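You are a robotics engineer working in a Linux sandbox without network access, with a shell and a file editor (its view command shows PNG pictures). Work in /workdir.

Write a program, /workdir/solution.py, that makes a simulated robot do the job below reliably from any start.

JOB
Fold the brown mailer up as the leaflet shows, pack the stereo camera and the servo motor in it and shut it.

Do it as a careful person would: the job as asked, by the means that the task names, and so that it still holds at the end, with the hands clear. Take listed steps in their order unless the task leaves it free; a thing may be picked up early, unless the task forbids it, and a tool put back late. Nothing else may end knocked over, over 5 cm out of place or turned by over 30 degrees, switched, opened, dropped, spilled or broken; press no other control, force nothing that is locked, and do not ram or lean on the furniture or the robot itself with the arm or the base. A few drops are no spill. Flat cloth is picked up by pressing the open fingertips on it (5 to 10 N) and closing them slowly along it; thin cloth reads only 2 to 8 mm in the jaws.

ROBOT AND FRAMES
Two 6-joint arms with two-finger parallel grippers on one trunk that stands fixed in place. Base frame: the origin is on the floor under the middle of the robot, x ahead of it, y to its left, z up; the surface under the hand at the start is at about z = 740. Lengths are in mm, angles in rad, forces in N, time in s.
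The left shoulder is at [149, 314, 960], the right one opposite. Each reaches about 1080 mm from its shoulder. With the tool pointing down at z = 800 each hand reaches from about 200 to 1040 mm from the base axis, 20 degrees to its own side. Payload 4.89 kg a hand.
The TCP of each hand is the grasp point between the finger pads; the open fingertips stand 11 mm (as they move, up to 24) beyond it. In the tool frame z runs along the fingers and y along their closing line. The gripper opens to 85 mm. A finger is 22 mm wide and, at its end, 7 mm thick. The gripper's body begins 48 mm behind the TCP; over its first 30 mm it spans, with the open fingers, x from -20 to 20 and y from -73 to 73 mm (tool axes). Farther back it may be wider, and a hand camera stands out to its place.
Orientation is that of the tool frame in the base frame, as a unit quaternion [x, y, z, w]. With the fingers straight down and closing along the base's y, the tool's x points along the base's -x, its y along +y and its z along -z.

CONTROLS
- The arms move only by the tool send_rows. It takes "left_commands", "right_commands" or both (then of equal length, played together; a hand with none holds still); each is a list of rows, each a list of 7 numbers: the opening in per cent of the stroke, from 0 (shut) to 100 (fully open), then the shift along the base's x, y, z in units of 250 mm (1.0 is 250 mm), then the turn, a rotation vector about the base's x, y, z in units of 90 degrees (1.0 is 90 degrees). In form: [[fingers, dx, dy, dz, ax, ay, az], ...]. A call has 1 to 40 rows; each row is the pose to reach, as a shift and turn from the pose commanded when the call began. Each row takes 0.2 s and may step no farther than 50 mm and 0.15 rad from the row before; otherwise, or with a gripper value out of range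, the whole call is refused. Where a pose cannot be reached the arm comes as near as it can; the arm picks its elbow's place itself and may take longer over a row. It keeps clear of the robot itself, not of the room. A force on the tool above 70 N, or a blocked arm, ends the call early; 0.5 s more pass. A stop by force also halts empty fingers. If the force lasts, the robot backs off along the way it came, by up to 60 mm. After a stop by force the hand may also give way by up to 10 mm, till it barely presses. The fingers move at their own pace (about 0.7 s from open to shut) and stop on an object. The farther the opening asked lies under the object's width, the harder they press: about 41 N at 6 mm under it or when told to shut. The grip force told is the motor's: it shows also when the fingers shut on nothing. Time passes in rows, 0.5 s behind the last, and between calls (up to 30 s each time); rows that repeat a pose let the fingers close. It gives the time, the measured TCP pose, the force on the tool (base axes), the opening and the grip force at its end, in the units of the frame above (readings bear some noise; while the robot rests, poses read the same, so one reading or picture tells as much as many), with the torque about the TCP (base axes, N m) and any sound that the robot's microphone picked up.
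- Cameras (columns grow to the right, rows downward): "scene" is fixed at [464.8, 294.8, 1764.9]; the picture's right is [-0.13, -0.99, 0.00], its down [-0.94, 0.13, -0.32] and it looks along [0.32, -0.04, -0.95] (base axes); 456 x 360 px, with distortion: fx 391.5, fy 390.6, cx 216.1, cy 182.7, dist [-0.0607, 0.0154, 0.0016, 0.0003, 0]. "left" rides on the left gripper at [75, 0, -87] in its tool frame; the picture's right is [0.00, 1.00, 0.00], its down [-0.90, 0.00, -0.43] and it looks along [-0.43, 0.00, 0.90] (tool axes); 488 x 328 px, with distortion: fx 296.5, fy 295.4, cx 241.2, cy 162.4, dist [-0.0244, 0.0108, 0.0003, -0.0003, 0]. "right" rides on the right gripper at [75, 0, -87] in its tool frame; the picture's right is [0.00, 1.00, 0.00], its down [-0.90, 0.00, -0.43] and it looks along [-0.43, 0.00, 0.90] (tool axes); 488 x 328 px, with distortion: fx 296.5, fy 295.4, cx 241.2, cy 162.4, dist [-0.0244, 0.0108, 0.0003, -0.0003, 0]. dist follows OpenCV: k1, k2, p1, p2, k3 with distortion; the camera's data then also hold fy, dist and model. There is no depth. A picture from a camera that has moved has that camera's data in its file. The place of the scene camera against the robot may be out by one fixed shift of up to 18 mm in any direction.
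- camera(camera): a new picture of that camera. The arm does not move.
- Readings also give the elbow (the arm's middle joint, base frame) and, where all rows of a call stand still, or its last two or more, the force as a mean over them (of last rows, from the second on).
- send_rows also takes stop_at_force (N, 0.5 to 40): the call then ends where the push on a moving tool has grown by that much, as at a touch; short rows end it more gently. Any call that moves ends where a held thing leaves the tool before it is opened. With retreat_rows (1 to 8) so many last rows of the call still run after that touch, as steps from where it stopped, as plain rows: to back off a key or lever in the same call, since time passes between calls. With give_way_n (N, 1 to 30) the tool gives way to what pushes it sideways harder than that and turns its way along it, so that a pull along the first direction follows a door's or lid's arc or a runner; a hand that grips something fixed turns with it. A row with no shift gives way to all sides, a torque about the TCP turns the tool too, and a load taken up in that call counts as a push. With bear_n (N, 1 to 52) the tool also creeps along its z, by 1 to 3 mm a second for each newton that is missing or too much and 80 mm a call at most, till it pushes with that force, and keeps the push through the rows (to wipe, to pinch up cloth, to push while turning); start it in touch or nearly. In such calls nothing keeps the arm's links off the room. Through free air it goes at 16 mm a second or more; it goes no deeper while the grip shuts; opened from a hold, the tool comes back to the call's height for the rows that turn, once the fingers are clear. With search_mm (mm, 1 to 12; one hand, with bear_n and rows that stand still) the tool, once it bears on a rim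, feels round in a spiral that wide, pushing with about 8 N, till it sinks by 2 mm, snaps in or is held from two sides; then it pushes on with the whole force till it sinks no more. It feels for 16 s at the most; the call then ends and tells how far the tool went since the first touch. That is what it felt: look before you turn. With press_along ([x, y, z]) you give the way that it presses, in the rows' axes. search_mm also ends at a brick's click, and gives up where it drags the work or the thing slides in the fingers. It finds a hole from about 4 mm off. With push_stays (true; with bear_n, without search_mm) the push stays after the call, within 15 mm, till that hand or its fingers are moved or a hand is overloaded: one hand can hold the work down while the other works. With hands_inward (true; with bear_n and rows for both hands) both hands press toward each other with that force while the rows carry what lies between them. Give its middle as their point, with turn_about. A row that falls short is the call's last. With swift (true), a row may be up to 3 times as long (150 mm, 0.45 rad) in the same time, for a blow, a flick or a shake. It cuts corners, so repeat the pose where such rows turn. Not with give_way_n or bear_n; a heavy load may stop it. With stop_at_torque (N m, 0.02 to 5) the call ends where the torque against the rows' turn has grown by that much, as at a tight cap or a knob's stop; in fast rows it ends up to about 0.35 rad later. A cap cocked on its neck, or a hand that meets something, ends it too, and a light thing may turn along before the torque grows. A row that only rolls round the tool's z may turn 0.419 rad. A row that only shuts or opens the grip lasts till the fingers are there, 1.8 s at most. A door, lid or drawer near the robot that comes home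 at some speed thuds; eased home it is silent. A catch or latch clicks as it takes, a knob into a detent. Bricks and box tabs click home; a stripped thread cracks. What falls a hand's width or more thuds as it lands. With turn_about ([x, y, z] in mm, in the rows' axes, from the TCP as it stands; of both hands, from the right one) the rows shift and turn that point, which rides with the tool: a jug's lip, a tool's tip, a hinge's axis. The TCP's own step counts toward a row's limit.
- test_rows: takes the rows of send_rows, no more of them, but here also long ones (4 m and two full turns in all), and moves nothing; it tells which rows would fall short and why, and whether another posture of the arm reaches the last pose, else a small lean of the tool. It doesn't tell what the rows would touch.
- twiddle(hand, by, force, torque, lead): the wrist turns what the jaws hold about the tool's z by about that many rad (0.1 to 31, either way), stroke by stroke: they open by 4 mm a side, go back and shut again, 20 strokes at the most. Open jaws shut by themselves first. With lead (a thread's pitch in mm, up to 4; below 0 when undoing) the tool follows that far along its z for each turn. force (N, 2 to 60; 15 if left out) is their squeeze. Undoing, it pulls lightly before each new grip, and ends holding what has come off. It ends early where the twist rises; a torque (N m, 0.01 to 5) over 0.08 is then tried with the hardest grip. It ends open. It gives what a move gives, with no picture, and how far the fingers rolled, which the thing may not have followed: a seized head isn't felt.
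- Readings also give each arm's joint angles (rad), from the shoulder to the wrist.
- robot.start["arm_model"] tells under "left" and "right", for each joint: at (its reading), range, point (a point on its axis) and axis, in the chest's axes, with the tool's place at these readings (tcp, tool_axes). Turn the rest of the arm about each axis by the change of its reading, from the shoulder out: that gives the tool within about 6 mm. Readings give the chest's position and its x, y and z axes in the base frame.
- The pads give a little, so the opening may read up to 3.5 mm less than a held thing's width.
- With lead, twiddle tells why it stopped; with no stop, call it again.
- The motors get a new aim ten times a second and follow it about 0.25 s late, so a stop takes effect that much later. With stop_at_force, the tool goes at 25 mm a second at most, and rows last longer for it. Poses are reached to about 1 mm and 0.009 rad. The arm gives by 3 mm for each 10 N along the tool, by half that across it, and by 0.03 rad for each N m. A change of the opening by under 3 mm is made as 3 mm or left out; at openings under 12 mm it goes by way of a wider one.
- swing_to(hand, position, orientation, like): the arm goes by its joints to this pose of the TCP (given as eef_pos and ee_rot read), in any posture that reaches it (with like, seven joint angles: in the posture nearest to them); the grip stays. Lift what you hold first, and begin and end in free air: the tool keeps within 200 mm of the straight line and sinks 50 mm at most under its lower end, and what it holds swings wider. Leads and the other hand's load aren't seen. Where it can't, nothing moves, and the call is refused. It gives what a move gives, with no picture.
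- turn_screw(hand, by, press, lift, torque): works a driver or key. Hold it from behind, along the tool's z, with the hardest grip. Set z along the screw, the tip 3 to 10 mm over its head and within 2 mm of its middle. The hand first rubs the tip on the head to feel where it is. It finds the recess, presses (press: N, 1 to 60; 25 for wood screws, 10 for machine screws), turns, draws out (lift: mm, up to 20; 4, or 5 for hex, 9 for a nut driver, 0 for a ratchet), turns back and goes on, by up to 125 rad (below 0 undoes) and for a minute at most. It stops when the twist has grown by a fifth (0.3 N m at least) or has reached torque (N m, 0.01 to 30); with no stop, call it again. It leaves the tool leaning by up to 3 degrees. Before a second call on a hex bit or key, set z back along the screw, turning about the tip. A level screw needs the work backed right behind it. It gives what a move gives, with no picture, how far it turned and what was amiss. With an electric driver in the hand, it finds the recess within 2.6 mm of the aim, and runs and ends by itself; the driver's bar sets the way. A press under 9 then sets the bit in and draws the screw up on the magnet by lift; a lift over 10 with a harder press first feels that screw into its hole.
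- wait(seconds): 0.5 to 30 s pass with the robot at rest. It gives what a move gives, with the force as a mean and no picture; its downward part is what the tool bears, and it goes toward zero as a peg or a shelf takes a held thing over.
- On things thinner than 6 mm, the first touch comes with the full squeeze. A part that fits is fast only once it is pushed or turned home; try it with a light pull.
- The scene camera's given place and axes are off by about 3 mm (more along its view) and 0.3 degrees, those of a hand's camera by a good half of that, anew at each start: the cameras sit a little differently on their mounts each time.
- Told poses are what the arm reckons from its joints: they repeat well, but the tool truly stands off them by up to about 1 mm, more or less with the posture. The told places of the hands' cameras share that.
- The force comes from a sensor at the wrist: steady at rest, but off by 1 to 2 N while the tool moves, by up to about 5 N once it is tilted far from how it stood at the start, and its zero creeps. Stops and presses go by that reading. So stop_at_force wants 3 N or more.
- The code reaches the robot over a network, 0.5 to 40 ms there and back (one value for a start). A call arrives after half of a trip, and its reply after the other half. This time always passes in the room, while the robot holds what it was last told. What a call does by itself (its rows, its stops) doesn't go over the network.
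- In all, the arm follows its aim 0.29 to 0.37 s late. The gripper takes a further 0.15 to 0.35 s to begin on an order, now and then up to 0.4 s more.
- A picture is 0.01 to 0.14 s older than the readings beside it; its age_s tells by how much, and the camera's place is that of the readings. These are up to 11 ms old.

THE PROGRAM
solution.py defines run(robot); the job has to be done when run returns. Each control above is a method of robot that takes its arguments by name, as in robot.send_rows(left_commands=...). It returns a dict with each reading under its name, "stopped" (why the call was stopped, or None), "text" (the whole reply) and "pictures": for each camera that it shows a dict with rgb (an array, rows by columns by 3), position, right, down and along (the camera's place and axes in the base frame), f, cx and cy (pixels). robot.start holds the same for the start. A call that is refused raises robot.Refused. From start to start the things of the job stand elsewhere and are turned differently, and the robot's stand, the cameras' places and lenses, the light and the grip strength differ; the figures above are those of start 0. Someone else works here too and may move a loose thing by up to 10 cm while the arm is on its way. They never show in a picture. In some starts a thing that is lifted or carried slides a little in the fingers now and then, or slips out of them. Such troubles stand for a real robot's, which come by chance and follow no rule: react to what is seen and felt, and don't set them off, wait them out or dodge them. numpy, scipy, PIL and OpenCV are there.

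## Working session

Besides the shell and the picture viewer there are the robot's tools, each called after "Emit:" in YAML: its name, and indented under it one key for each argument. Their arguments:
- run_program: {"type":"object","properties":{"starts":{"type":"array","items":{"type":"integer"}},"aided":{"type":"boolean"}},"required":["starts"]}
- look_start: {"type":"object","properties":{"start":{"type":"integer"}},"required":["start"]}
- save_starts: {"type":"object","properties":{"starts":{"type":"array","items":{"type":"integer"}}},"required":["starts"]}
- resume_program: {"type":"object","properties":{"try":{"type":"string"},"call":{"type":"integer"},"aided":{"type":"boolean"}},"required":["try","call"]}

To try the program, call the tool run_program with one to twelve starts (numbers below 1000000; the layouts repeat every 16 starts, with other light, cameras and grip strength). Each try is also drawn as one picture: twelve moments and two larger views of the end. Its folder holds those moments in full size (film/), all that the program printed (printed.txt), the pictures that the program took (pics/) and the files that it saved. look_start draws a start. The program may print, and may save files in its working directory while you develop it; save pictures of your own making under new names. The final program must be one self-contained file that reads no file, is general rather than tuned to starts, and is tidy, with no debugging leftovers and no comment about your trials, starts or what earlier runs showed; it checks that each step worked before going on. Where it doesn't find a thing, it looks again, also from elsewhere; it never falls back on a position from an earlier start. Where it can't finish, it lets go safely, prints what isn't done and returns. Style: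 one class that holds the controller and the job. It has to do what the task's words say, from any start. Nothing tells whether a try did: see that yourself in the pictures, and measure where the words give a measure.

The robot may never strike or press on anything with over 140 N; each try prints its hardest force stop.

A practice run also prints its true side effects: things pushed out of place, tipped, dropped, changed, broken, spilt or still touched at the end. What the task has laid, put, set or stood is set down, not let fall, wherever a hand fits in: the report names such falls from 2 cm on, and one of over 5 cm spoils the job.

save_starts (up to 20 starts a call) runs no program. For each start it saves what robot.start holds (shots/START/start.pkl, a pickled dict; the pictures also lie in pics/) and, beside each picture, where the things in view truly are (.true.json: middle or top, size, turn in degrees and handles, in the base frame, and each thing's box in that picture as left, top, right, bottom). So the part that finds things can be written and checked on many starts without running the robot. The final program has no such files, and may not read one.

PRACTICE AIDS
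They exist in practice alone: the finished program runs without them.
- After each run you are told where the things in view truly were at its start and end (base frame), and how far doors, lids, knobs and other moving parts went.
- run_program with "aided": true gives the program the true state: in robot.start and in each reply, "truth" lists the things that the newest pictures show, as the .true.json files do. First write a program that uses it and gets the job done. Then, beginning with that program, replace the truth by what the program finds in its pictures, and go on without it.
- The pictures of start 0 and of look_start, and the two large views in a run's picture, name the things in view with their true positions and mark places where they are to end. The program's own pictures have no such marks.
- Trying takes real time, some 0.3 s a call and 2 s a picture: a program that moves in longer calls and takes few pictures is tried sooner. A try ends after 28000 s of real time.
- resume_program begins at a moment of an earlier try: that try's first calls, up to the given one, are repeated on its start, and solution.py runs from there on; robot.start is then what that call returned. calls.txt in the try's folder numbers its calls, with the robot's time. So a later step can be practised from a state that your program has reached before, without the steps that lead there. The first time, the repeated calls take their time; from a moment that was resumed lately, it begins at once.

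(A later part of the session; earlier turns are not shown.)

```bash
cd /workdir && wc -l src/*.py && cat src/a_head.py src/b_motion.py
```

```text
  163 src/a_head.py
  180 src/b_motion.py
  270 src/c_see.py
  113 src/d_bring.py
  310 src/e_fold.py
  162 src/f_pack.py
   90 src/g_shut.py
   99 src/h_job.py
 1387 total
"""Folds the brown mailer, packs the stereo camera and the servo motor in it and shuts it.

Lengths are in mm and angles in degrees unless said otherwise.  The mailer's frame has its origin in the
middle of the base panel, u to the mailer's right, v toward the lid and w up.  Points on the card are
given as they lie on the flat blank.  A hand's pose is that of the middle between its fingertips.
"""
import re

import cv2
import numpy as np
from scipy.spatial.transform import Rotation

HANDS = ("left", "right")
SIDE = {"left": -1, "right": 1}
OTHER = {"left": "right", "right": "left"}
U, V, W = np.eye(3)
OPEN = 85.0
HALF_CARD = 1.5
FINGER = 6.5
STARTED = 11
CAMERA, SERVO = "stereo camera", "servo motor"
ITEM_OUTLINES = {name: np.array([(x, y, 0), (-x, y, 0), (-x, -y, 0), (x, -y, 0)]) for name, x, y in ((CAMERA, 45, 17), (SERVO, 27, 22))}
SERVO_PLACE = np.array([25.0, -178, -HALF_CARD])
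MAP_CORNER, MAP_CELLS, MAP_CELL = np.array([100, -700]), (260, 340), 5


def sin(degrees):
    return np.sin(np.radians(degrees))


def cos(degrees):
    return np.cos(np.radians(degrees))


def unit(vector):
    return np.asarray(vector, float) / np.linalg.norm(vector)


def shift(*vector):
    pose = np.eye(4)
    pose[:3, 3] = np.ravel(vector)
    return pose


def spin(axis, degrees, about=(0, 0, 0)):
    pose = np.eye(4)
    pose[:3, :3] = cv2.Rodrigues(unit(axis) * np.radians(degrees))[0]
    pose[:3, 3] = about - pose[:3, :3] @ about
    return pose


def frame(origin, along, camera):
    """The hand's pose with the fingers pointing `along` and its camera on the side `camera`."""
    z = unit(along)
    y = unit(np.cross(z, camera))
    pose = shift(origin)
    pose[:3, :3] = np.column_stack([np.cross(y, z), y, z])
    return pose


def apply(pose, points):
    return np.asarray(points, float) @ pose[:3, :3].T + pose[:3, 3]


def nudge(offset):
    """The pose for a small shift (the first three numbers) and a small turn in degrees (the last three)."""
    pose = shift(offset[:3])
    pose[:3, :3] = cv2.Rodrigues(np.radians(offset[3:6]))[0]
    return pose


def placed(x, y, z, yaw):
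    return shift(x, y, z) @ spin(W, yaw)


def level(azimuth):
    return np.array([cos(azimuth), sin(azimuth), 0.0])


def heading(pose):
    return np.degrees(np.arctan2(pose[1, 0], pose[0, 0]))


def wrapped(degrees):
    return (degrees + 180) % 360 - 180


def turn_between(first, second):
    return Rotation.from_matrix(second[:3, :3] @ first[:3, :3].T).as_rotvec()


def tip_reach(gap):
    """How far the fingertips stand beyond the TCP: they swing forward as the gripper shuts."""
    return 11 + 57.15 * (np.sqrt(1 - (gap / 114.3 - 0.103) ** 2) - 0.767)


def hues(colours):
    """How much warmer than the table these colours are, and how light."""
    return np.log((colours[..., 0] + 1e-3) / (colours[..., 2] + 1e-3)), colours.mean(-1)


def disc(radius):
    return cv2.getStructuringElement(cv2.MORPH_ELLIPSE, (2 * int(radius) + 1,) * 2)


def blobs(mask):
    return cv2.findContours(mask, cv2.RETR_EXTERNAL, cv2.CHAIN_APPROX_SIMPLE)[0]


def creases():
    """For each panel of the blank: the panel it hangs on, a point on the crease and the crease's axis."""
    table = {"front": (None, -54 * V, -U), "back": (None, 54 * V, U),
             "lid": ("back", 113 * V, U), "tuck": ("lid", 217.5 * V, U)}
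    for side, s in SIDE.items():
        for name, parent, u in (("front ear", "front", 85), ("back ear", "back", 85), ("wing", "lid", 77),
                                ("outer", None, 88), ("top", side + " outer", 147), ("inner", side + " top", 154)):
            table[f"{side} {name}"] = (parent, s * u * U, -s * V)
    return table


def outlines():
    """For each panel of the blank (None is the base): the corners of its outline."""
    halves = {None: [(88, -54), (88, 54)], "back": [(85, 54), (85, 113)], "lid": [(77, 113), (77, 217.5)],
              "front": [(0, -102.5), (7, -105.5), (10, -112.5), (85, -112.5), (85, -54)],
              "tuck": [(73, 217.5), (73, 251), (71.5, 258.5), (67, 265), (60.5, 269), (53, 270.5)]}
    table = {name: half + [(-u, v) for u, v in half[::-1] if u] for name, half in halves.items()}
    ear = [(85, 56), (131, 56), (134.5, 59), (134.5, 95), (108, 109.5), (85, 111)]
    inner = [(154, 51), (211, 48), (211, 36), (213.5, 35), (213.5, 20), (211, 19)]
    right = {"front ear": [(u, -v) for u, v in ear], "back ear": ear,
             "wing": [(77, 116), (83, 116.5), (98, 126), (114, 141), (126.5, 160), (126.5, 194), (77, 211)],
             "outer": [(88, -55), (147, -55), (147, 55), (88, 55)], "top": [(147, -52), (154, -52), (154, 52), (147, 52)],
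             "inner": inner + [(u, -v) for u, v in inner[::-1]]}
    for side, s in SIDE.items():
        table.update({f"{side} {name}": [(s * u, v) for u, v in corners] for name, corners in right.items()})
    return {name: np.array([(u, v, 0.0) for u, v in corners]) for name, corners in table.items()}


def edge_marks(corners, spacing=6):
    """Points along an outline, away from its corners, and the outward direction at each."""
    points, outward = [], []
    ahead = np.roll(corners, -1, axis=0) - corners
    sense = np.sign(np.cross(corners, ahead)[:, 2].sum())
    for corner, edge in zip(corners, ahead):
        count = int(np.linalg.norm(edge) / spacing)
        points += [corner + (k + 0.5) / count * edge for k in range(count)]
        outward += [sense * np.cross(unit(edge), W)] * count
    return np.array(points), np.array(outward)


CREASES = creases()
OUTLINES = outlines()
RIM = np.vstack([edge_marks(corners, 18)[0].reshape(-1, 3) for corners in OUTLINES.values()] + list(OUTLINES.values()))
MARKS = {name: edge_marks(corners) for name, corners in OUTLINES.items()}


def flap(name):
    """Where a flap is best started: a point on its crease, the way to its edge and how far that is."""
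    if name == "front":
        return np.array([-42.0, -54, 0]), -V, 58.5
    side, kind = name.split(" ", 1)
    u, v, length = {"back ear": (85, 77, 49.5), "inner": (154, 0, 57), "wing": (77, 177, 49.5)}[kind]
    return np.array([SIDE[side] * u, v, 0.0]), SIDE[side] * U, length


class MailerPacker:
    def __init__(self, robot):
        self.robot = robot
        self.now = dict(robot.start)
        self.arms = robot.start["arm_model"]
        self.aim = {hand: self.measured(hand) for hand in HANDS}
        self.gap = {hand: min(OPEN, self.now[hand + "_finger_gap"]) for hand in HANDS}
        self.table = 740.0
        self.box = self.spot = shift(700, 0, self.table + HALF_CARD)
        self.folds = dict.fromkeys(CREASES, 0.0)
        self.clicks, self.pushing = 0, set()
        self.unloaded = {hand: self.force(hand) for hand in HANDS}
        self.items, self.casts, self.maps, self.seen = {}, {}, {}, {}
        self.mounts = {camera: np.zeros(6) for camera in (*HANDS, "scene")}

    # ------------------------------------------------------------------ arms

    def measured(self, hand):
        pose = shift(self.now[hand + "_eef_pos"])
        pose[:3, :3] = Rotation.from_quat(self.now[hand + "_ee_rot"]).as_matrix()
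        return pose

    def tips(self, hand):
        return self.aim[hand] @ shift(tip_reach(self.gap[hand]) * W)

    def force(self, hand):
        return np.array(self.now[hand + "_force"], float)

    def chain(self, hand, joints):
        """The TCP's pose at these joint angles (rad), with a point on each joint's axis and the axes."""
        arm = self.arms[hand]
        pose, points, axes = shift(self.now["chest position"]), [], []
        for k, angle in zip((0, 1, 3, 4, 5, 6), joints):
            point, axis = np.array(arm["point"][k]), np.array(arm["axis"][k])
            points.append(apply(pose, point))
            axes.append(pose[:3, :3] @ axis)
            pose = pose @ spin(axis, np.degrees(angle - arm["at"][k]), point)
        tool = frame(arm["tcp"], arm["tool_axes"][2], arm["tool_axes"][0])
        return pose @ tool, np.array(points), np.array(axes)

    def joints_for(self, hand, tcp):
        """Joint angles for a pose of the TCP in the arm's starting posture, or None where it is out of reach."""
        joints = np.delete(self.arms[hand]["at"], 2).astype(float)
        for _ in range(40):
            pose, points, axes = self.chain(hand, joints)
            z = pose[:3, 2]
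            error = np.r_[(tcp[:3, 3] - pose[:3, 3]) / 300, np.cross(z, tcp[:3, 2])]
            if np.abs(error).max() < 1e-3:
                roll = turn_between(pose, tcp) @ axes[5]
                joints[5] = (joints[5] + roll + np.pi) % (2 * np.pi) - np.pi
                return joints
            slope = np.hstack([np.cross(axes, pose[:3, 3] - points) / 300, axes - np.outer(axes @ z, z)])[:5].T
            step = np.linalg.solve(slope.T @ slope + 1e-4 * np.eye(5), slope.T @ error)
            joints[:5] += step * min(1, 0.35 / np.abs(step).max())
        return None

    def rows_for(self, hand, way, step, turn):
        """Cuts a list of (pose, gap) into short steps."""
        last, rows = self.tips(hand), []
        for pose, gap in way:
            move, rotation = pose[:3, 3] - last[:3, 3], turn_between(last, pose)
            swing = 24 * np.linalg.norm(rotation)
            count = int(np.ceil(max(np.linalg.norm(move) / step, (np.linalg.norm(move) + swing) / 36,
                                    np.degrees(np.linalg.norm(rotation)) / turn, 1) - 1e-6))
            for part in np.arange(1, count + 1) / count:
                row = shift(last[:3, 3] + part * move)
                row[:3, :3] = cv2.Rodrigues(part * rotation)[0] @ last[:3, :3]
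                rows.append((row, gap))
            last = pose
        return rows

    def move(self, ways, step=36, turn=8, carrying=False, **options):
        """Plays a list of (pose, gap) for one or both hands.  Gives the reason of an early stop, or None.
        Card that moves in the jaws is reported as lost; that ends the move only if the hand is `carrying`."""
        rows = {hand: self.rows_for(hand, way, step, turn) for hand, way in ways.items()}
        while any(rows.values()):
            count = min(40, max(map(len, rows.values())))
            parts = {hand: [(pose @ shift(-tip_reach(gap) * W), gap) for pose, gap in (way + way[-1:] * count)[:count]]
                     for hand, way in rows.items() if way}
            commands = {hand + "_commands": [
                [float(np.clip(100 * gap / OPEN, 0, 100))]
                + ((pose[:3, 3] - self.aim[hand][:3, 3]) / 250).tolist()
                + (turn_between(self.aim[hand], pose) / (np.pi / 2)).tolist() for pose, gap in part]
                for hand, part in parts.items()}
            self.now.update(self.robot.send_rows(**commands, **options))
            self.clicks += self.now["text"].count("click")
            stop, row = self.now["stopped"], re.search(r"stopped in row (\d+)", self.now["text"])
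            done = min(count, int(row[1])) if stop and row else count
            for hand, part in parts.items():
                self.aim[hand], self.gap[hand] = part[done - 1]
            if stop:
                rows = {hand: rows[hand][min(done, len(rows[hand])) - 1:] if rows.get(hand) else [(self.tips(hand), self.gap[hand])]
                        for hand in HANDS if hand in rows or hand not in self.pushing}
            else:
                rows = {hand: way[done:] for hand, way in rows.items()}
            for hand in HANDS:
                if stop or hand in parts and hand in self.pushing:
                    self.aim[hand] = self.measured(hand)
            self.pushing -= set(parts)
            if stop and (carrying or "left the tool" not in self.now["text"]):
                return stop
            rows = {hand: self.rows_for(hand, way, step, turn) for hand, way in rows.items()}
        return None

    def push_down(self, hand, newtons):
        """The hand keeps pushing down with this force until it is moved again."""
        self.move({hand: [(self.tips(hand), self.gap[hand])] * 8}, bear_n=float(newtons + self.unloaded[hand][2]),
                  press_along=[0, 0, -1], push_stays=True)
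        self.pushing.add(hand)

    def grip(self, hand, gap):
        self.move({hand: [(self.tips(hand), gap)] * 4})

    def back_off(self, hand, distance, gap=None):
        self.move({hand: [(self.tips(hand) @ shift(-distance * W), self.gap[hand] if gap is None else gap)]})

    def route(self, hand, goal, gap, via=()):
        """A way through free air over the points `via`; the hand turns as its joints allow."""
        start = self.tips(hand)
        first = np.delete(self.now[hand + "_joint angles"], 2)
        last = self.joints_for(hand, goal @ shift(-tip_reach(gap) * W))
        if last is None:
            raise RuntimeError(f"the {hand} hand can't reach its place")
        corners = np.array([start[:3, 3], *via, goal[:3, 3]])
        lengths = np.r_[0, np.cumsum(np.linalg.norm(np.diff(corners, axis=0), axis=1) + 1e-6)]
        count = int(max(lengths[-1] / 30, np.abs(last - first).max() / 0.1, 1)) + 1
        way = []
        for part in np.arange(1, count) / count:
            pose = self.chain(hand, first + part * (last - first))[0]
            pose[:3, 3] = [np.interp(part * lengths[-1], lengths, axis) for axis in corners.T]
            way.append((pose, gap))
        return way + [(goal, gap)]

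    def travel(self, hand, goal, gap, via=()):
        """Goes to a pose in free air.  There the hand must stand where it is aimed, which sets the aim right."""
        if self.move({hand: self.route(hand, goal, gap, via)}):
            raise RuntimeError(f"the {hand} hand met something on its way")
        off = np.linalg.inv(self.aim[hand]) @ self.measured(hand)
        if "out of reach" not in self.now["text"] and (np.linalg.norm(off[:3, 3]) > 1.6 or np.linalg.norm(turn_between(off, np.eye(4))) > 0.02):
            self.now.update(self.robot.wait(seconds=0.5))
            self.aim[hand] = self.measured(hand)
            self.move({hand: [(goal, gap)]})
        self.unloaded[hand] = self.force(hand)

    def fly(self, hand, goal, gap):
        """Up, across and down, well over the things that lie on the table."""
        ends = [self.tips(hand)[:3, 3], goal[:3, 3]]
        self.travel(hand, goal, gap, [(*end[:2], max(end[2], self.table + 130)) for end in ends])

    def park(self, *hands):
        """Takes the hands up and aside, out of the scene camera's view."""
        ways = {}
        for hand in hands:
            goal = frame((370, -490 * SIDE[hand], self.table + 350), -W, -U)
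            ways[hand] = self.route(hand, goal, OPEN, [(*self.tips(hand)[:2, 3], max(self.tips(hand)[2, 3], self.table + 300))])
        self.move(ways)

    def hazards(self, hand, poses):
        """The hazard and the wrist's roll for poses that follow one another, as far as the arm can follow them."""
        found = []
        for pose in poses:
            hazard = self.hazard(hand, pose)
            roll = self.joints_for(hand, pose @ shift(-18 * W))[5] if np.isfinite(hazard) else np.nan
            if np.isnan(roll) or found and abs(roll - found[-1][1]) > np.pi:
                break
            found.append((hazard, roll))
        return found

    def hazard(self, hand, tips):
        """What speaks against a pose of the hand: 0 where the arm reaches it easily and clear of tall things."""
        joints = self.joints_for(hand, tips @ shift(-18 * W))
        if joints is None or joints[2] < 0.38 or abs(joints[5]) > 2.98:
            return np.inf
        points = self.chain(hand, joints)[1]
        body = np.vstack([apply(tips, [(0, 0, 0), (0, 50, -75), (0, -50, -75), (82, 0, -124), (0, 0, -160), (0, 0, -242)]), points[3:5]])
        radius = np.array([20, 30, 30, 25, 50, 55, 65, 60])
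        low = body[:, 2] - radius < self.table + 280
        return np.sum(low * np.maximum(0, radius + 15 - self.room("tall", body))) + max(0, 280 - np.linalg.norm((points[5] - points[0])[:2]))
```

```bash
cd /workdir && cat src/e_fold.py
```

```text
    # ------------------------------------------------------------------ folding

    def pinch(self, hand, pose, to=0, gap=34, via=(), standoff=70):
        """Comes up along the fingers and shuts them on the card, or to the gap `to` as a loose fork."""
        self.travel(hand, pose @ shift(-standoff * W), gap, via)
        self.move({hand: [(pose, gap)]}, step=15)
        self.move({hand: [(pose, part) for part in np.linspace(gap, to, 5)[1:]] + [(pose, to)] * 3})

    def holds_card(self, hand):
        return 1.5 < self.now[hand + "_finger_gap"] < 5

    def bend(self, hand, name, grasp, *stages, press=0.0, hold=0):
        """Carries a panel in the fingers so that the creases go through the given angles."""
        way = []
        for stage in stages:
            count = int(np.ceil(max(abs(angle - self.folds[key]) for key, angle in stage.items()) / 6)) or 1
            start = dict(self.folds)
            for part in np.arange(1, count + 1) / count:
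                self.folds.update({key: start[key] + part * (angle - start[key]) for key, angle in stage.items()})
                way.append((shift(-press * W) @ self.panel(name) @ grasp, self.gap[hand]))
        self.move({hand: way + way[-1:] * hold})

    def let_go(self, hand, gap=26, distance=80):
        self.grip(hand, gap)
        self.back_off(hand, distance)

    def bear(self, hand, newtons, along=-W):
        """Sets the hand's place so that it pushes with this force and stays stiff."""
        for _ in range(5):
            missing = newtons + (self.force(hand) - self.unloaded[hand]) @ along
            if abs(missing) < 0.5 + 0.2 * newtons:
                return
            self.move({hand: [(shift(np.clip(missing / 3.5, -3, 3) * along) @ self.tips(hand), self.gap[hand])] * 2})

    def steady(self, hand):
        """Card can slide in the jaws.  So the other hand bears down anew, and this one measures the mailer again."""
        s = SIDE[hand]
        if not self.holds_card(OTHER[hand]):
            raise RuntimeError("the front wall has slipped away")
        self.bear(OTHER[hand], 9)
        self.travel(hand, self.box @ frame((s * 115, -35, 190), (-s * sin(25), 0, -cos(25)), -V), self.gap[hand], self.detour(hand))
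        if not self.sight(self.picture(hand), 6):
            self.find_mailer(hand)
        if self.folds["back"]:
            self.folds["back"] = self.seen.get("back", self.folds["back"])

    def tip_up(self, hand, name, camera, angle=55, depth=13, via=()):
        """Starts a flat flap with one hand: one fingertip bears on the crease, the other pad carries the edge up."""
        crease, out, length = flap(name)
        axis, heel = np.cross(out, W), crease - 1.5 * out + HALF_CARD * W
        span = length + 1.5 - FINGER

        def straddle(fold, height, slack):
            flat = frame(heel + (FINGER + (span + max(slack, 0)) / 2) * out, -W, camera)
            return self.box @ shift(height * W) @ spin(axis, 0.97 * fold - 2, heel) @ flat, span + slack

        self.travel(hand, *straddle(0, 70, 7), via)
        if not self.sight(self.picture(hand), 2) and not self.holds_card(OTHER[hand]):
            return False
        self.move({hand: [straddle(0, 40, 7), straddle(0, 4, 7)]}, step=15)
        self.move({hand: [straddle(0, -depth, 7)] * 2}, step=4)
        self.move({hand: [straddle(0, -depth, slack) for slack in (3, -1, -9, -9, -9, -9)]})
        arc = [straddle(fold, -depth, -9) for fold in (2, 4, 7, *np.linspace(10, angle, 12))]
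        self.move({hand: arc + arc[-1:] * 10})
        self.move({hand: [straddle(fold, -depth, -9) for fold in np.linspace(angle, 24, 6)[1:]]
                   + [straddle(24, -7, 0), straddle(24, -2, 0), straddle(24, 2, 9), straddle(24, 5, 9), straddle(24, 65, 9)]})
        self.folds[name] = 0.34 * angle
        return True

    def started(self, hand, name, play):
        """Looks whether a flap stands high enough for a finger to get under it."""
        self.sight(self.picture(hand), play)
        angle = self.seen.get(name, self.folds[name])
        self.folds[name] = angle if angle > 7 else 0.0
        return angle > 7

    def scoop(self, hand, name, camera):
        """Slides the lower finger under a started flap of the loose blank and pinches it by its edge."""
        crease, out, length = flap(name)
        up, inward = cos(43) * out + sin(43) * W, cos(43) * W - sin(43) * out

        def jaws(ahead, height, gap):
            edge = crease + length * (cos(self.folds[name]) * out + sin(self.folds[name]) * W)
            return self.box @ frame(edge - ahead * out + height * W - 11 * up + (gap / 2 - 1.5) * inward, -up, camera), gap

        self.travel(hand, *jaws(-25, 60, 24))
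        if not self.started(hand, name, 3) or not self.seen:
            return None
        self.move({hand: [jaws(-25, 60, 24), jaws(-25, 0, 24), jaws(0, -1, 24)]}, step=8)
        self.move({hand: [jaws(0, 3, 24), jaws(0, 7, 17), jaws(0, 11, 10)] + [jaws(0, 14, 0)] * 4})
        self.box = self.box @ shift(length * (cos(self.folds[name]) - cos(43)) * out)
        self.folds[name] = 43
        grasp = frame(crease + (length - 11) * out, -out, camera)
        self.bend(hand, name, grasp, {name: 43})
        if self.holds_card(hand):
            return grasp
        self.let_go(hand)
        return None

    def shovel(self, hand, name, camera, grasp):
        """With the mailer held, the lower finger slides under a started flap and lifts it into the jaws."""
        crease, out, length = flap(name)
        inward = cos(52) * W - sin(52) * out

        def lower_tip(distance, height):
            tip = crease + distance * out + height * W
            return self.box @ frame(tip + 20 * inward, -(cos(52) * out + sin(52) * W), camera), 40

        self.travel(hand, *lower_tip(length + 18, 55), self.detour(hand) if "inner" in name else ())
        if not self.started(hand, name, 2):
            return False
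        low, self.folds[name] = max(4.5, length * sin(self.folds[name]) - 13), 55
        goal, normal = self.panel(name) @ grasp, self.panel(name)[:3, 2]
        self.move({hand: [lower_tip(length + 13, low), lower_tip(length - 14, low), lower_tip(22, 17),
                          (shift(18.5 * normal) @ goal, 40)]}, step=8)
        self.move({hand: [(shift((gap - 3) / 2 * normal) @ goal, gap) for gap in (33, 26, 19, 12)] + [(goal, 0)] * 4})
        if self.holds_card(hand):
            return True
        self.let_go(hand)
        self.folds[name] = 0.0
        return False

    def take_flap(self, hand, name, camera, grasp, start):
        """Gets a flap of the held mailer into the jaws; `start` raises it off the table where it lies flat."""
        for _ in range(4):
            if self.folds[name] < STARTED:
                start()
            if self.shovel(hand, name, camera, grasp):
                return
        raise RuntimeError(f"the {name} panel won't come up")

    def front_grasp(self, u, slant=0.0, camera=U, up=27):
        return frame((u, -54 - up, 0), (-sin(slant), cos(slant), 0), camera)

    def ear_grasp(self, side, wall, slant, out, up):
        s, t = SIDE[side], 1 if wall == "back" else -1
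        return frame((s * (85 + out), t * (54 + up), 0), (-s * sin(slant), -t * cos(slant), 0), s * t * U)

    def hold_grasp(self, hand):
        return self.front_grasp(42 * SIDE[hand], 25 * SIDE[hand], SIDE[hand] * U)

    def hold_front(self, hand):
        """Takes over the front wall from the other hand.  Bearing on the table with it holds the mailer still."""
        for _ in range(3):
            self.steady(hand)
            self.pinch(hand, shift(-1 * W) @ self.panel("front") @ self.hold_grasp(hand), via=self.detour(hand), standoff=60)
            if self.holds_card(hand):
                self.let_go(OTHER[hand])
                self.bear(hand, 9)
                return
            self.let_go(hand, 34)
        raise RuntimeError("the front wall can't be taken over")

    def detour(self, hand, v=None):
        here = apply(np.linalg.inv(self.box), self.tips(hand)[:3, 3])
        return [apply(self.box, (SIDE[hand] * max(abs(here[0]), 130), here[1] if v is None else v, max(here[2], 125)))]

    def pin_base(self):
        """The right hand presses the loose blank down, in line with the push that will start the front wall."""
        pin = frame((flap("front")[0][0], 42, HALF_CARD), (-0.35, -0.42, -0.84), U + 0.6 * V)
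        self.travel("right", shift(70 * W) @ self.box @ pin, 0, self.detour("right"))
        if not self.sight(self.picture("right"), 2):
            return False
        self.move({"right": [(shift(4 * W) @ self.box @ pin, 0)]}, step=15)
        self.move({"right": [(shift(-3 * W) @ self.box @ pin, 0)] * 2}, step=3)
        self.push_down("right", 20)
        return True

    def start_front_wall(self):
        """A pad slides along the table, pushes on the front wall's edge and carries it up by friction."""
        crease, out, length = flap("front")

        def pad(fold, reach, height, offset=(0, 0, 0)):
            tip = crease + reach * (cos(fold) * out + sin(fold) * W) + (height - min(fold / 3.5, 8)) * W
            return shift(offset) @ self.box @ frame(tip + 24 * (sin(12) * W - cos(12) * out), -(sin(12) * out + cos(12) * W), -U), 48

        self.travel("left", *pad(0, length + 7, 70), self.detour("left"))
        self.sight(self.picture("left"), 2)
        self.move({"left": [pad(0, length + 7, 5)]}, step=15)
        self.move({"left": [pad(0, length + 7, -2.5)] * 2}, step=2.5)
        self.bear("left", 4)
        self.move({"left": [(shift(12 * self.box[:3, 1]) @ self.tips("left"), 48)] * 2}, step=2.5)
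        self.bear("left", 10, self.box[:3, 1])
        felt = (self.tips("left") - pad(0, length - 5, -2)[0])[:3, 3]
        self.move({"left": [pad(fold, length - 5 + fold / 15, -1, felt) for fold in (2, 4, 7, *range(10, 56, 5), 55, 55, 55, 55)]
                   + [pad(35, length + 1, 6), pad(25, length + 16, 12), pad(25, length + 20, 35)]})
        self.folds["front"] = 17

    def raise_front_wall(self):
        """Card springs back, so each crease is folded well past square and held there for a moment."""
        grasp, pin = self.hold_grasp("left"), self.tips("right")
        self.take_flap("left", "front", -U, grasp, self.start_front_wall)
        self.move({"right": [(shift(apply(self.box, (150, -30, 125)) - pin[:3, 3]) @ pin, 0)]})
        self.bend("left", "front", grasp, {"front": 128}, hold=12)
        self.bend("left", "front", grasp, {"front": 68})
        if not self.holds_card("left"):
            raise RuntimeError("the front wall has slipped away")

    def raise_back_wall(self, hand):
        """The back wall is raised by one of its ears."""
        ear = hand + " back ear"
        grasp = self.ear_grasp(hand, "back", 48, 20, 22)
        self.take_flap(hand, ear, -V, grasp, lambda: self.tip_up(hand, ear, -V, via=self.detour(hand)))
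        self.bend(hand, ear, grasp, {"back": 30, ear: 42}, {"back": 72, ear: 2}, {"back": 128, ear: -2}, press=1, hold=12)
        self.bend(hand, ear, grasp, {"back": 52, ear: 18})
        if not self.release_card(hand, 26):
            raise RuntimeError("the back wall has slipped away")
        self.folds["back"] = 51

    def release_card(self, hand, gap=20, distance=80):
        """Lets go of a panel, and tells whether it was still in the jaws."""
        if self.gap[hand]:
            self.grip(hand, 0)
        held = self.holds_card(hand)
        self.let_go(hand, gap, distance)
        return held

    def fold_ear(self, hand, wall):
        """The jaws take the ear as a loose fork.  At the back the hand comes in more upright than the wall
        leans and draws the ear toward it, which keeps the arm near the robot."""
        ear, lean = f"{hand} {wall} ear", self.folds[wall]
        grasp = self.ear_grasp(hand, wall, 42, 29, 27) if wall == "back" else self.ear_grasp(hand, wall, 0, 37, 34)
        for self.folds[ear] in (self.folds[ear], 30, 60):
            pose = self.panel(ear) @ grasp
            if wall == "back":
                self.folds.update({"back": 88, ear: max(16, self.folds[ear])})
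                pose[:3, :3] = (self.panel(ear) @ grasp)[:3, :3]
                self.pinch(hand, shift(4 * self.box[:3, 1]) @ pose, 30, 44, self.detour(hand), standoff=45)
            else:
                self.pinch(hand, pose, 20, 36, self.detour(hand), standoff=55)
            self.move({hand: [(self.panel(ear) @ grasp, gap) for gap in (13, 6, 6, 6)]})
            self.bend(hand, ear, grasp, {ear: 60, wall: min(72, self.folds[wall])}, {ear: 140, wall: lean}, hold=10)
            self.bend(hand, ear, grasp, {ear: 64})
            if self.release_card(hand):
                return
            self.steady(hand)
        raise RuntimeError(f"the {ear} won't fold in")

    def raise_side(self, hand):
        """Creases the inner wall, then stands the outer wall up by it."""
        s, inner, outer = SIDE[hand], hand + " inner", hand + " outer"
        grasp = frame((183 * s, 0, 0), -s * U, -V)
        self.take_flap(hand, inner, -V, grasp, lambda: self.tip_up(hand, inner, -V, 42, via=self.detour(hand)))
        self.bend(hand, inner, grasp, {outer: 15, inner: 78}, hold=5)
        self.bend(hand, inner, grasp, {outer: 50, inner: 30}, {outer: 89, inner: 15}, hold=10)
        self.bend(hand, inner, grasp, {outer: 42, inner: 30})
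        if not self.release_card(hand, 20, 60):
            raise RuntimeError(f"the {hand} side wall has slipped away")
        self.folds.update({hand + " front ear": 75, hand + " back ear": 75})

    def right_walls(self, hand):
        """The other hand stands the front wall up.  This one rights the back wall by the top of its ear and
        comes to rest on both ears of its side, which keeps both walls upright."""
        s, other = SIDE[hand], OTHER[hand]
        self.bend(other, "front", np.linalg.inv(self.panel("front")) @ self.tips(other), {"front": 90})

        def on_ear(part, press):
            wall = self.folds["back"] + part * (90 - self.folds["back"])
            up, inward = cos(wall) * V + sin(wall) * W, cos(wall) * W - sin(wall) * V
            corner = 54 * V + 46.2 * up + 40 * inward + s * (95 - 9 * part) * U + press * (0.48 * -inward - 0.88 * up)
            tilt, gap = 17 * part - 10, 13 if part > 0.45 else 0
            ahead = -cos(tilt) * V - sin(tilt) * W
            return self.box @ frame(corner + (FINGER + gap / 2) * ahead, sin(tilt) * V - cos(tilt) * W, s * U), gap

        self.travel(hand, shift(60 * W) @ on_ear(0, 0)[0], 0, self.detour(hand))
        self.move({hand: [on_ear(0, -4)]}, step=12)
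        self.move({hand: [on_ear(0, 3)] + [on_ear(part, 4) for part in np.linspace(0, 1, 15)]
                   + [(shift(-3 * s * self.box[:3, 0]) @ on_ear(1, 4)[0], 13)] * 2}, step=5)
        self.push_down(hand, 15)
        self.folds.update({"back": 90, hand + " back ear": 88, hand + " front ear": 88})
        self.let_go(other)

    def astride(self, hand, u, w, gap, tilt=38, lean=0):
        """The jaws across a side wall, with the lowest corner of the inner pad at u and w."""
        s = SIDE[hand]
        along = spin(U, tilt)[:3, :3] @ (-s * sin(lean) * U - cos(lean) * W)
        corner = np.array([s * u, 0.8 * (tilt - 8), w + 11 * sin(tilt)])
        return self.box @ frame(corner + gap / 2 * (s * cos(lean) * U - sin(lean) * W), along, -V), gap

    def roll_side(self, hand):
        """Pushes the inner wall over the top and down into the mailer.  If the other hand bears on the ears, it
        eases off on the way: the side wall's top won't pass between end walls that lean inward."""
        other = OTHER[hand]
        self.travel(hand, *self.astride(hand, 216, 104, 0, 8, 45), self.detour(hand))
        self.sight(self.picture(hand), 2)
        self.move({hand: [self.astride(hand, u, w, gap, 8, lean) for u, w, gap, lean in (
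            (216, 44, 0, 45), (190, 36, 0, 45), (160, 55, 0, 45), (130, 77, 0, 42), (110, 86, 0, 37),
            (88, 97, 0, 32), (66, 93, 0, 20), (56, 83, 20, 8), (54, 79, 38, 4))]}, step=8)
        self.move({hand: [self.astride(hand, *place) for place in (
            (52, 75, 54, 10), (49, 55, 54, 20), (50, 43, 48, 27), (52, 29, 41, 34), (55, 20, 37), (58, 15, 33))]}, 5, 4)
        if other in self.pushing:
            height = 5.5 + 0.3 * (self.force(other) - self.unloaded[other])[2]
            self.move({other: [(shift(height * W) @ self.tips(other), self.gap[other])] * 4})
        self.move({hand: [self.astride(hand, u, 15 - (u - 60) / 5, 87 - u) for u in (60, 63, 66, 69, 72, 75)]})

    def seat_tabs(self, hand):
        """A light pinch keeps the tabs over their slots while the palm presses the wall's top down until both
        click.  The hand ends up holding the mailer by this wall."""
        clicks = self.clicks
        for deep in (-13, -16, -18):
            self.move({hand: [self.astride(hand, 85, 11, 0)] * 5})
            if not 7.5 < self.now[hand + "_finger_gap"] < 11.5:
                break
            self.move({hand: [self.astride(hand, 81.5, w, 7) for w in (11, 11, 11, 11, deep, deep)]
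                       + [self.astride(hand, 74.5, deep, 21)] * 4 + [self.astride(hand, 74.5, 9, 21)]}, step=2.5)
            if self.clicks >= clicks + 2:
                self.move({hand: [self.astride(hand, 85, 9, 0)] * 5 + [self.astride(hand, 85, 6, 0)]})
                self.folds.update({f"{hand} {name}": 90 for name in ("front ear", "back ear", "outer", "top", "inner")})
                return
        raise RuntimeError(f"the tabs of the {hand} side wall aren't in their slots")
```

```bash
cd /workdir && cat src/c_see.py
```

```text
    # ------------------------------------------------------------------ seeing

    def panel(self, name, folds=None):
        """Where the points of a panel of the flat blank stand, with the creases as they are or at `folds`."""
        if name is None:
            return self.box
        parent, point, axis = CREASES[name]
        return self.panel(parent, folds) @ spin(axis, {**self.folds, **(folds or {})}[name], point)

    def picture(self, camera):
        return self.prepared(camera, self.robot.camera(camera=camera)["pictures"][camera])

    def prepared(self, camera, shot):
        """A picture with the camera's pose, and with its colours given as multiples of the table's.  A camera's
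        colour cast is taken from its first picture, in which the table is the large pale thing."""
        pose = shift(shot["position"])
        pose[:3, :3] = np.column_stack([shot["right"], shot["down"], shot["along"]])
        rgb = np.asarray(shot["rgb"], np.float32) + 2
        soft = cv2.blur(rgb, (5, 5)).reshape(-1, 3)
        if camera not in self.casts:
            pale = soft[soft.sum(1) >= np.percentile(soft.sum(1), 70)]
            self.casts[camera] = np.median(pale / pale.mean(1, keepdims=True), axis=0)
        warmth, light = hues(soft / self.casts[camera])
        bare = np.abs(warmth) < 0.06
        exposure = max(np.percentile(light[bare], 80) if bare.mean() > 0.03 else 0, 0.9 * np.percentile(light, 80))
        return {**shot, "camera": camera, "pose": pose, "rgb": (rgb / self.casts[camera] / exposure).astype(np.float32)}

    def pixels(self, shot, points):
        local = apply(np.linalg.inv(shot["pose"] @ nudge(self.mounts[shot["camera"]])), points)
        x, y = (local[..., k] / np.maximum(local[..., 2], 10) for k in (0, 1))
        k1, k2, p1, p2, k3 = shot.get("dist", np.zeros(5))
        r2 = np.minimum(x * x + y * y, 1.5)
        radial = 1 + k1 * r2 + k2 * r2 ** 2 + k3 * r2 ** 3
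        return np.stack([shot["cx"] + shot["f"] * (x * radial + 2 * p1 * x * y + p2 * (r2 + 2 * x * x)),
                         shot["cy"] + shot.get("fy", shot["f"]) * (y * radial + p1 * (r2 + 2 * y * y) + 2 * p2 * x * y)], -1)

    def sample(self, shot, pixels):
        """The colours at these pixels; black outside the picture."""
        return cv2.remap(shot["rgb"], np.clip(pixels, -9, 9999).astype(np.float32), None, cv2.INTER_LINEAR)

    def plan_view(self, shot, corner, cells, cell, height=0.0):
        """The picture as seen from straight above: rows run along y and columns along x, from `corner`."""
        x, y = np.meshgrid(corner[0] + cell * np.arange(cells[0]), corner[1] + cell * np.arange(cells[1]))
        return self.sample(shot, self.pixels(shot, np.stack([x, y, np.full(x.shape, self.table + height)], -1)))

    def silhouette(self, shape, place):
        """A mask of the mailer; `place` turns points of the base frame into pixels of the mask."""
        mask = np.zeros(shape, np.uint8)
        for name, corners in OUTLINES.items():
            faces = place(apply(self.panel(name), np.vstack([corners + HALF_CARD * W, corners - HALF_CARD * W])))
            cv2.fillConvexPoly(mask, cv2.convexHull(np.round(np.clip(faces, -3000, 3000) * 8).astype(np.int32)), 1, shift=3)
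        return mask

    def spot_mailer(self, shot):
        """Searches the whole scene picture for the mailer's silhouette and takes that as its rough pose."""
        warmth, light = hues(self.plan_view(shot, MAP_CORNER, MAP_CELLS, MAP_CELL))
        card = np.where(light > 0.2, np.clip((warmth - 0.2) / 0.12, -1, 1), 0).astype(np.float32)
        eye, start, half, best = shot["pose"][:3, 3], self.box, 290 // MAP_CELL, (-np.inf,)

        def on_table(points):
            flat = eye[:2] + (points[:, :2] - eye[:2]) * (self.table - eye[2]) / (points[:, 2:] - eye[2])
            return (flat - start[:2, 3]) / MAP_CELL + half

        for yaw in range(0, 360, 3):
            self.box = shift(start[:3, 3]) @ spin(W, yaw)
            mask = self.silhouette((2 * half + 1,) * 2, on_table)
            pattern = (mask - 0.7 * (cv2.dilate(mask, np.ones((9, 9), np.uint8)) - mask)).astype(np.float32)
            score = cv2.filter2D(card, -1, pattern / np.abs(pattern).sum(), borderType=cv2.BORDER_CONSTANT)
            _, top, _, cell = cv2.minMaxLoc(score)
            best = max(best, (top, yaw, cell))
        top, yaw, cell = best
        self.box = shift(*(MAP_CORNER + MAP_CELL * np.array(cell)), self.table + HALF_CARD) @ spin(W, yaw) if top > 0.4 else start
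        return top

    def find_edges(self, shot, reach):
        """Follows the silhouette that the mailer should have and looks up to `reach` mm to both sides of it for
        the step from card to table.  Gives the marks found on each panel, their pixels and the edges' normals."""
        mask = self.silhouette(shot["rgb"].shape[:2], lambda points: self.pixels(shot, points))
        found, tried = {}, 0
        for name, (points, outward) in MARKS.items():
            pose = self.panel(name)
            at, ahead, above, outside = (self.pixels(shot, apply(pose, points + step)) for step in (0, np.cross(W, outward), W, outward))
            normal = (ahead - at)[:, ::-1] * (1, -1)
            normal /= np.linalg.norm(normal, axis=1, keepdims=True) + 1e-9
            normal *= np.where(((outside - at) * normal).sum(1) < 0, -1, 1)[:, None]
            marks = points + HALF_CARD * np.sign(((above - at) * normal).sum(1))[:, None] * W
            at = self.pixels(shot, apply(pose, marks))
            scale = shot["f"] / np.linalg.norm(apply(pose, marks) - shot["pose"][:3, 3], axis=1)
            probe = np.round(at + 3 * normal).astype(int)
            keep = ((at > 5) & (at < np.array(mask.shape[::-1]) - 6)).all(1)
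            keep[keep] = mask[probe[keep, 1], probe[keep, 0]] == 0
            if not keep.any():
                continue
            marks, at, normal = marks[keep], at[keep], normal[keep]
            span = max(2, reach * np.median(scale[keep]))
            offsets = np.arange(-int(2 * span) - 7, int(2 * span) + 8) / 2
            lines = at[:, None] + offsets[:, None] * normal[:, None]
            colours = np.mean([self.sample(shot, lines + k * normal[:, None, ::-1] * (1, -1)) for k in (-1, 0, 1)], axis=0)
            warmth, light = hues(colours)
            clear = colours[..., 2] - 0.7 * colours[..., 0]
            rise = clear[:, 9:-5] - clear[:, 5:-9]
            valid = (warmth[:, :-14] > 0.2) & (warmth[:, 14:] < 0.12) & (light[:, :-14] > 0.08) & (light[:, 14:] > 0.4)
            peak = np.argmax(np.where(valid, rise, -1), axis=1)
            rows = np.flatnonzero(valid[np.arange(len(peak)), peak])
            tried += (light[:, len(offsets) // 2] > 0.25).sum()
            near = clear[rows[:, None], peak[rows, None] + 7 + np.arange(-5, 6)]
            share = np.clip((near - near[:, :1]) / np.maximum(near[:, -1:] - near[:, :1], 0.03), -0.2, 1.2)
            offset = offsets[peak[rows] + 7] + 2.75 - share.sum(1) / 2
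            if len(rows):
                found[name] = marks[rows], at[rows] + offset[:, None] * normal[rows], normal[rows]
        return found, tried

    def fit_mailer(self, shots, play=4.0, calibrate=()):
        """Fits the mailer's pose and folds to its edges in the pictures, and the mounts of the cameras named in
        `calibrate`.  `play` is how far the mailer may be off.  Gives the share and number of edges that fit."""
        box, folds, mounts = self.box, dict(self.folds), dict(self.mounts)
        spread = np.r_[play, play, play / 2, [1.3 if folds[name] in (0, 90) else 9 for name in CREASES],
                       np.ravel([[12] * 3 + [0.35] * 3 if camera == "scene" else [1.8] * 3 + [0.2] * 3 for camera in calibrate])]
        state = np.zeros(len(spread))

        def adopt(values):
            self.box = box @ nudge(np.r_[values[:2], 0, 0, 0, values[2]])
            self.folds = {name: folds[name] + change for name, change in zip(CREASES, values[3:])}
            for camera, change in zip(calibrate, values[3 + len(CREASES):].reshape(-1, 6)):
                self.mounts[camera] = mounts[camera] + change

        def misses(values):
            adopt(values)
            return np.concatenate([[]] + [((self.pixels(shot, apply(self.panel(name), marks)) - at) * normal).sum(1)
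                                          for shot, (found, _) in zip(shots, edges) for name, (marks, at, normal) in found.items()])

        for reach in (3 * play + 4, 2 * play + 2, play + 2, 3, 2):
            adopt(state)
            edges = [self.find_edges(shot, reach) for shot in shots]
            miss = misses(state)
            slope = np.column_stack([(misses(state + 0.05 * step) - miss) / 0.05 for step in np.eye(len(state))])
            step = np.zeros(len(state))
            for width in np.geomspace(reach, max(0.6, reach / 8), 12):
                weight = 1 / (1 + ((miss + slope @ step) / width) ** 2) ** 2 / max(1, width) ** 2
                information = slope.T @ (slope * weight[:, None]) + np.diag(spread ** -2.0)
                step = -np.linalg.solve(information, slope.T @ (weight * miss) + state / spread ** 2)
            state += step
        self.miss, self.edges = misses(state), edges
        good = (np.abs(self.miss) < 1.5).sum()
        doubt = np.sqrt(np.diag(np.linalg.inv(information)))
        self.seen = {name: self.folds[name] for name, error in zip(CREASES, doubt[3:]) if error < 4}
        self.doubt = doubt
        self.folds = folds
        return good / max(1, sum(tried for _, tried in edges)), good

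    def find_item(self, shot, name, near=None):
        """The pose of the stereo camera (a blue bar) or the servo (black, with an orange label), or None.
        Unless it is sought `near` a place, it has to lie by itself on the table."""
        corner, cells, cell = (MAP_CORNER, 3 * np.array(MAP_CELLS), MAP_CELL / 3) if near is None else (near[:2] - 160, (320, 320), 1)
        colours = self.plan_view(shot, corner, cells, cell, 18 if name == SERVO else 10)
        warmth, light = hues(colours)
        green = colours[..., 1] / (colours[..., 0] + 1e-3)
        mask = (warmth > 0.55) & (green > 0.44) & (green < 0.72) & (light > 0.25) if name == SERVO else (warmth < -0.55) & (light > 0.06)

        def shades(pose, points):
            return hues(self.sample(shot, self.pixels(shot, apply(pose, points))))

        best = (0.9, None)
        for blob in blobs(cv2.morphologyEx(mask.astype(np.uint8), cv2.MORPH_CLOSE, disc(3 / cell))):
            middle, sides, angle = cv2.minAreaRect(blob)
            misfit = np.abs(np.log((np.sort(sides)[::-1] + 1) * cell / ((33, 21) if name == SERVO else (92, 38)))).max()
            if misfit > 0.6:
                continue
            pose = shift(*(corner + cell * np.array(middle)), self.table) @ spin(W, angle + 90 * (sides[0] < sides[1]))
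            if name == SERVO:
                warmth, light = shades(pose, [[(u, s * v, 12) for u in range(-14, 15, 2) for v in range(13, 24)] for s in (1, -1)])
                pose = pose @ spin(W, 180 * np.argmin((light + np.clip(warmth, 0, 0.5)).mean(1))) @ shift(8.5 * V)
                misfit += max(0, 0.5 - (light < 0.45).mean(1).max())
            if near is None:
                half = ITEM_OUTLINES[name][0] + 25
                warmth, light = shades(pose, [[(half[0] * cos(turn), half[1] * sin(turn), 0) for turn in range(0, 360, 10)]])
                misfit += 1.2 * np.mean((light < 0.5) | (warmth < -0.1) | (warmth > 0.4))
            best = (misfit, pose) if misfit < best[0] else best
        return best[1]

    def map_table(self, shots):
        """Maps how far each place is from the table's edge, from other things on it and from tall things."""
        ours = self.silhouette(MAP_CELLS[::-1], lambda points: (points[:, :2] - MAP_CORNER) / MAP_CELL)
        for name, pose in self.items.items():
            cv2.fillConvexPoly(ours, np.round((apply(pose, ITEM_OUTLINES[name])[:, :2] - MAP_CORNER) / MAP_CELL).astype(np.int32), 1)
        ours, bare, lit = cv2.dilate(ours, disc(4)), np.zeros_like(ours), np.zeros_like(ours)
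        for shot in shots:
            warmth, light = hues(cv2.GaussianBlur(self.plan_view(shot, MAP_CORNER, MAP_CELLS, MAP_CELL), (0, 0), 0.6))
            plain = (np.abs(warmth) < 0.085) & (cv2.morphologyEx(light, cv2.MORPH_GRADIENT, disc(1)) < 0.085)
            for mask, least in ((bare, 0.33), (lit, 0.57)):
                mask |= cv2.morphologyEx((plain & (light > least)).astype(np.uint8) | ours, cv2.MORPH_OPEN, disc(6))
        lit &= cv2.drawContours(np.zeros_like(lit), [max(blobs(lit), key=cv2.contourArea)], 0, 1, -1) & (1 - ours)
        top = cv2.dilate(cv2.fillConvexPoly(np.zeros_like(lit), cv2.convexHull(cv2.findNonZero(lit)), 1), disc(1))
        things = cv2.morphologyEx(cv2.erode(top, disc(3)) & (1 - cv2.dilate(bare, disc(1))), cv2.MORPH_OPEN, disc(2))
        tall = cv2.drawContours(np.zeros_like(bare), [blob for blob in blobs(things) if cv2.contourArea(blob) * MAP_CELL ** 2 > 25000], -1, 1, -1)
        self.maps = {name: MAP_CELL * (cv2.distanceTransform(free, cv2.DIST_L2, 5) - cv2.distanceTransform(1 - free, cv2.DIST_L2, 5)).clip(-200, 200)
                     for name, free in (("edge", top), ("things", 1 - things), ("tall", 1 - tall))}

    def room(self, kind, points):
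        cells = np.clip(np.round((np.asarray(points)[..., :2] - MAP_CORNER) / MAP_CELL), 0, np.array(MAP_CELLS) - 1).astype(int)
        return self.maps[kind][cells[..., 1], cells[..., 0]]

    def look_down(self, hand, target, azimuth, height=400):
        """A picture of a place on the table from above, with the camera on the side `azimuth` of it."""
        side = level(azimuth)
        self.fly(hand, frame(np.r_[target[:2], self.table + height - 98] + (0.36 * height - 75) * side, -W, side), OPEN)
        return self.picture(hand)

    def view_mailer(self, hand, turn=0):
        """A picture of the mailer from above, from the shoulder's side of it or `turn` degrees round from there."""
        middle = apply(self.box, 45 * V)
        home = np.array(self.arms[hand]["point"][0]) + self.now["chest position"] - middle
        return self.look_down(hand, middle, np.degrees(np.arctan2(home[1], home[0])) + turn * SIDE[hand])

    def sight(self, shot, play=3.0):
        """Corrects the mailer's pose by a picture.  Tells whether the picture shows it about where it should be."""
        box = self.box
        share, count = self.fit_mailer([shot], play)
        if share < 0.5 or count < 22:
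            self.box, self.seen = box, {}
        return bool(self.seen)

    def find_mailer(self, hand):
        """Measures the mailer's pose from above; where it isn't there, the scene camera looks for it first."""
        for turn in (-30, 30, -30):
            shot = self.view_mailer(hand, turn)
            if self.sight(shot, 7):
                return shot
            self.park(hand)
            scene = self.picture("scene")
            self.spot_mailer(scene)
            self.sight(scene, 5)
        raise RuntimeError("the mailer isn't to be found")

    def calibrate(self, hand, play):
        """Looks at the blank from two sides, which tells its pose and how the hand's camera sits on its mount."""
        shots = [self.view_mailer(hand, turn) for turn in (55, -55)]
        self.mounts[hand] = np.zeros(6)
        share, count = self.fit_mailer(shots, play, [hand])
        if share > 0.6 and count > 150 and np.abs(self.mounts[hand][:3]).max() < 7:
            return True
        self.mounts[hand] = np.zeros(6)
        return False

    def survey(self):
        """Finds the blank and the two items, sets the scene camera right by the hand's, and maps the table."""
        for _ in range(4):
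            self.park(*HANDS)
            scene = self.picture("scene")
            near = self.look_down("left", (420, 0), 110)
            if self.spot_mailer(scene) < 0.4:
                continue
            self.fit_mailer([scene], 5)
            rough = self.box
            if self.calibrate("left", 10) and np.linalg.norm((self.box - rough)[:3, 3]) < 32:
                break
        else:
            raise RuntimeError("the blank isn't to be found")
        self.mounts["scene"][:3] += (self.box - rough)[:3, 3] @ scene["pose"][:3, :3]
        self.fit_mailer([scene], 1, ["scene"])
        self.note_items(near, scene)
        self.map_table([scene, near])

    def note_items(self, *shots):
        for name in ITEM_OUTLINES:
            for shot in shots:
                pose = self.find_item(shot, name)
                if pose is not None:
                    self.items[name] = pose
```

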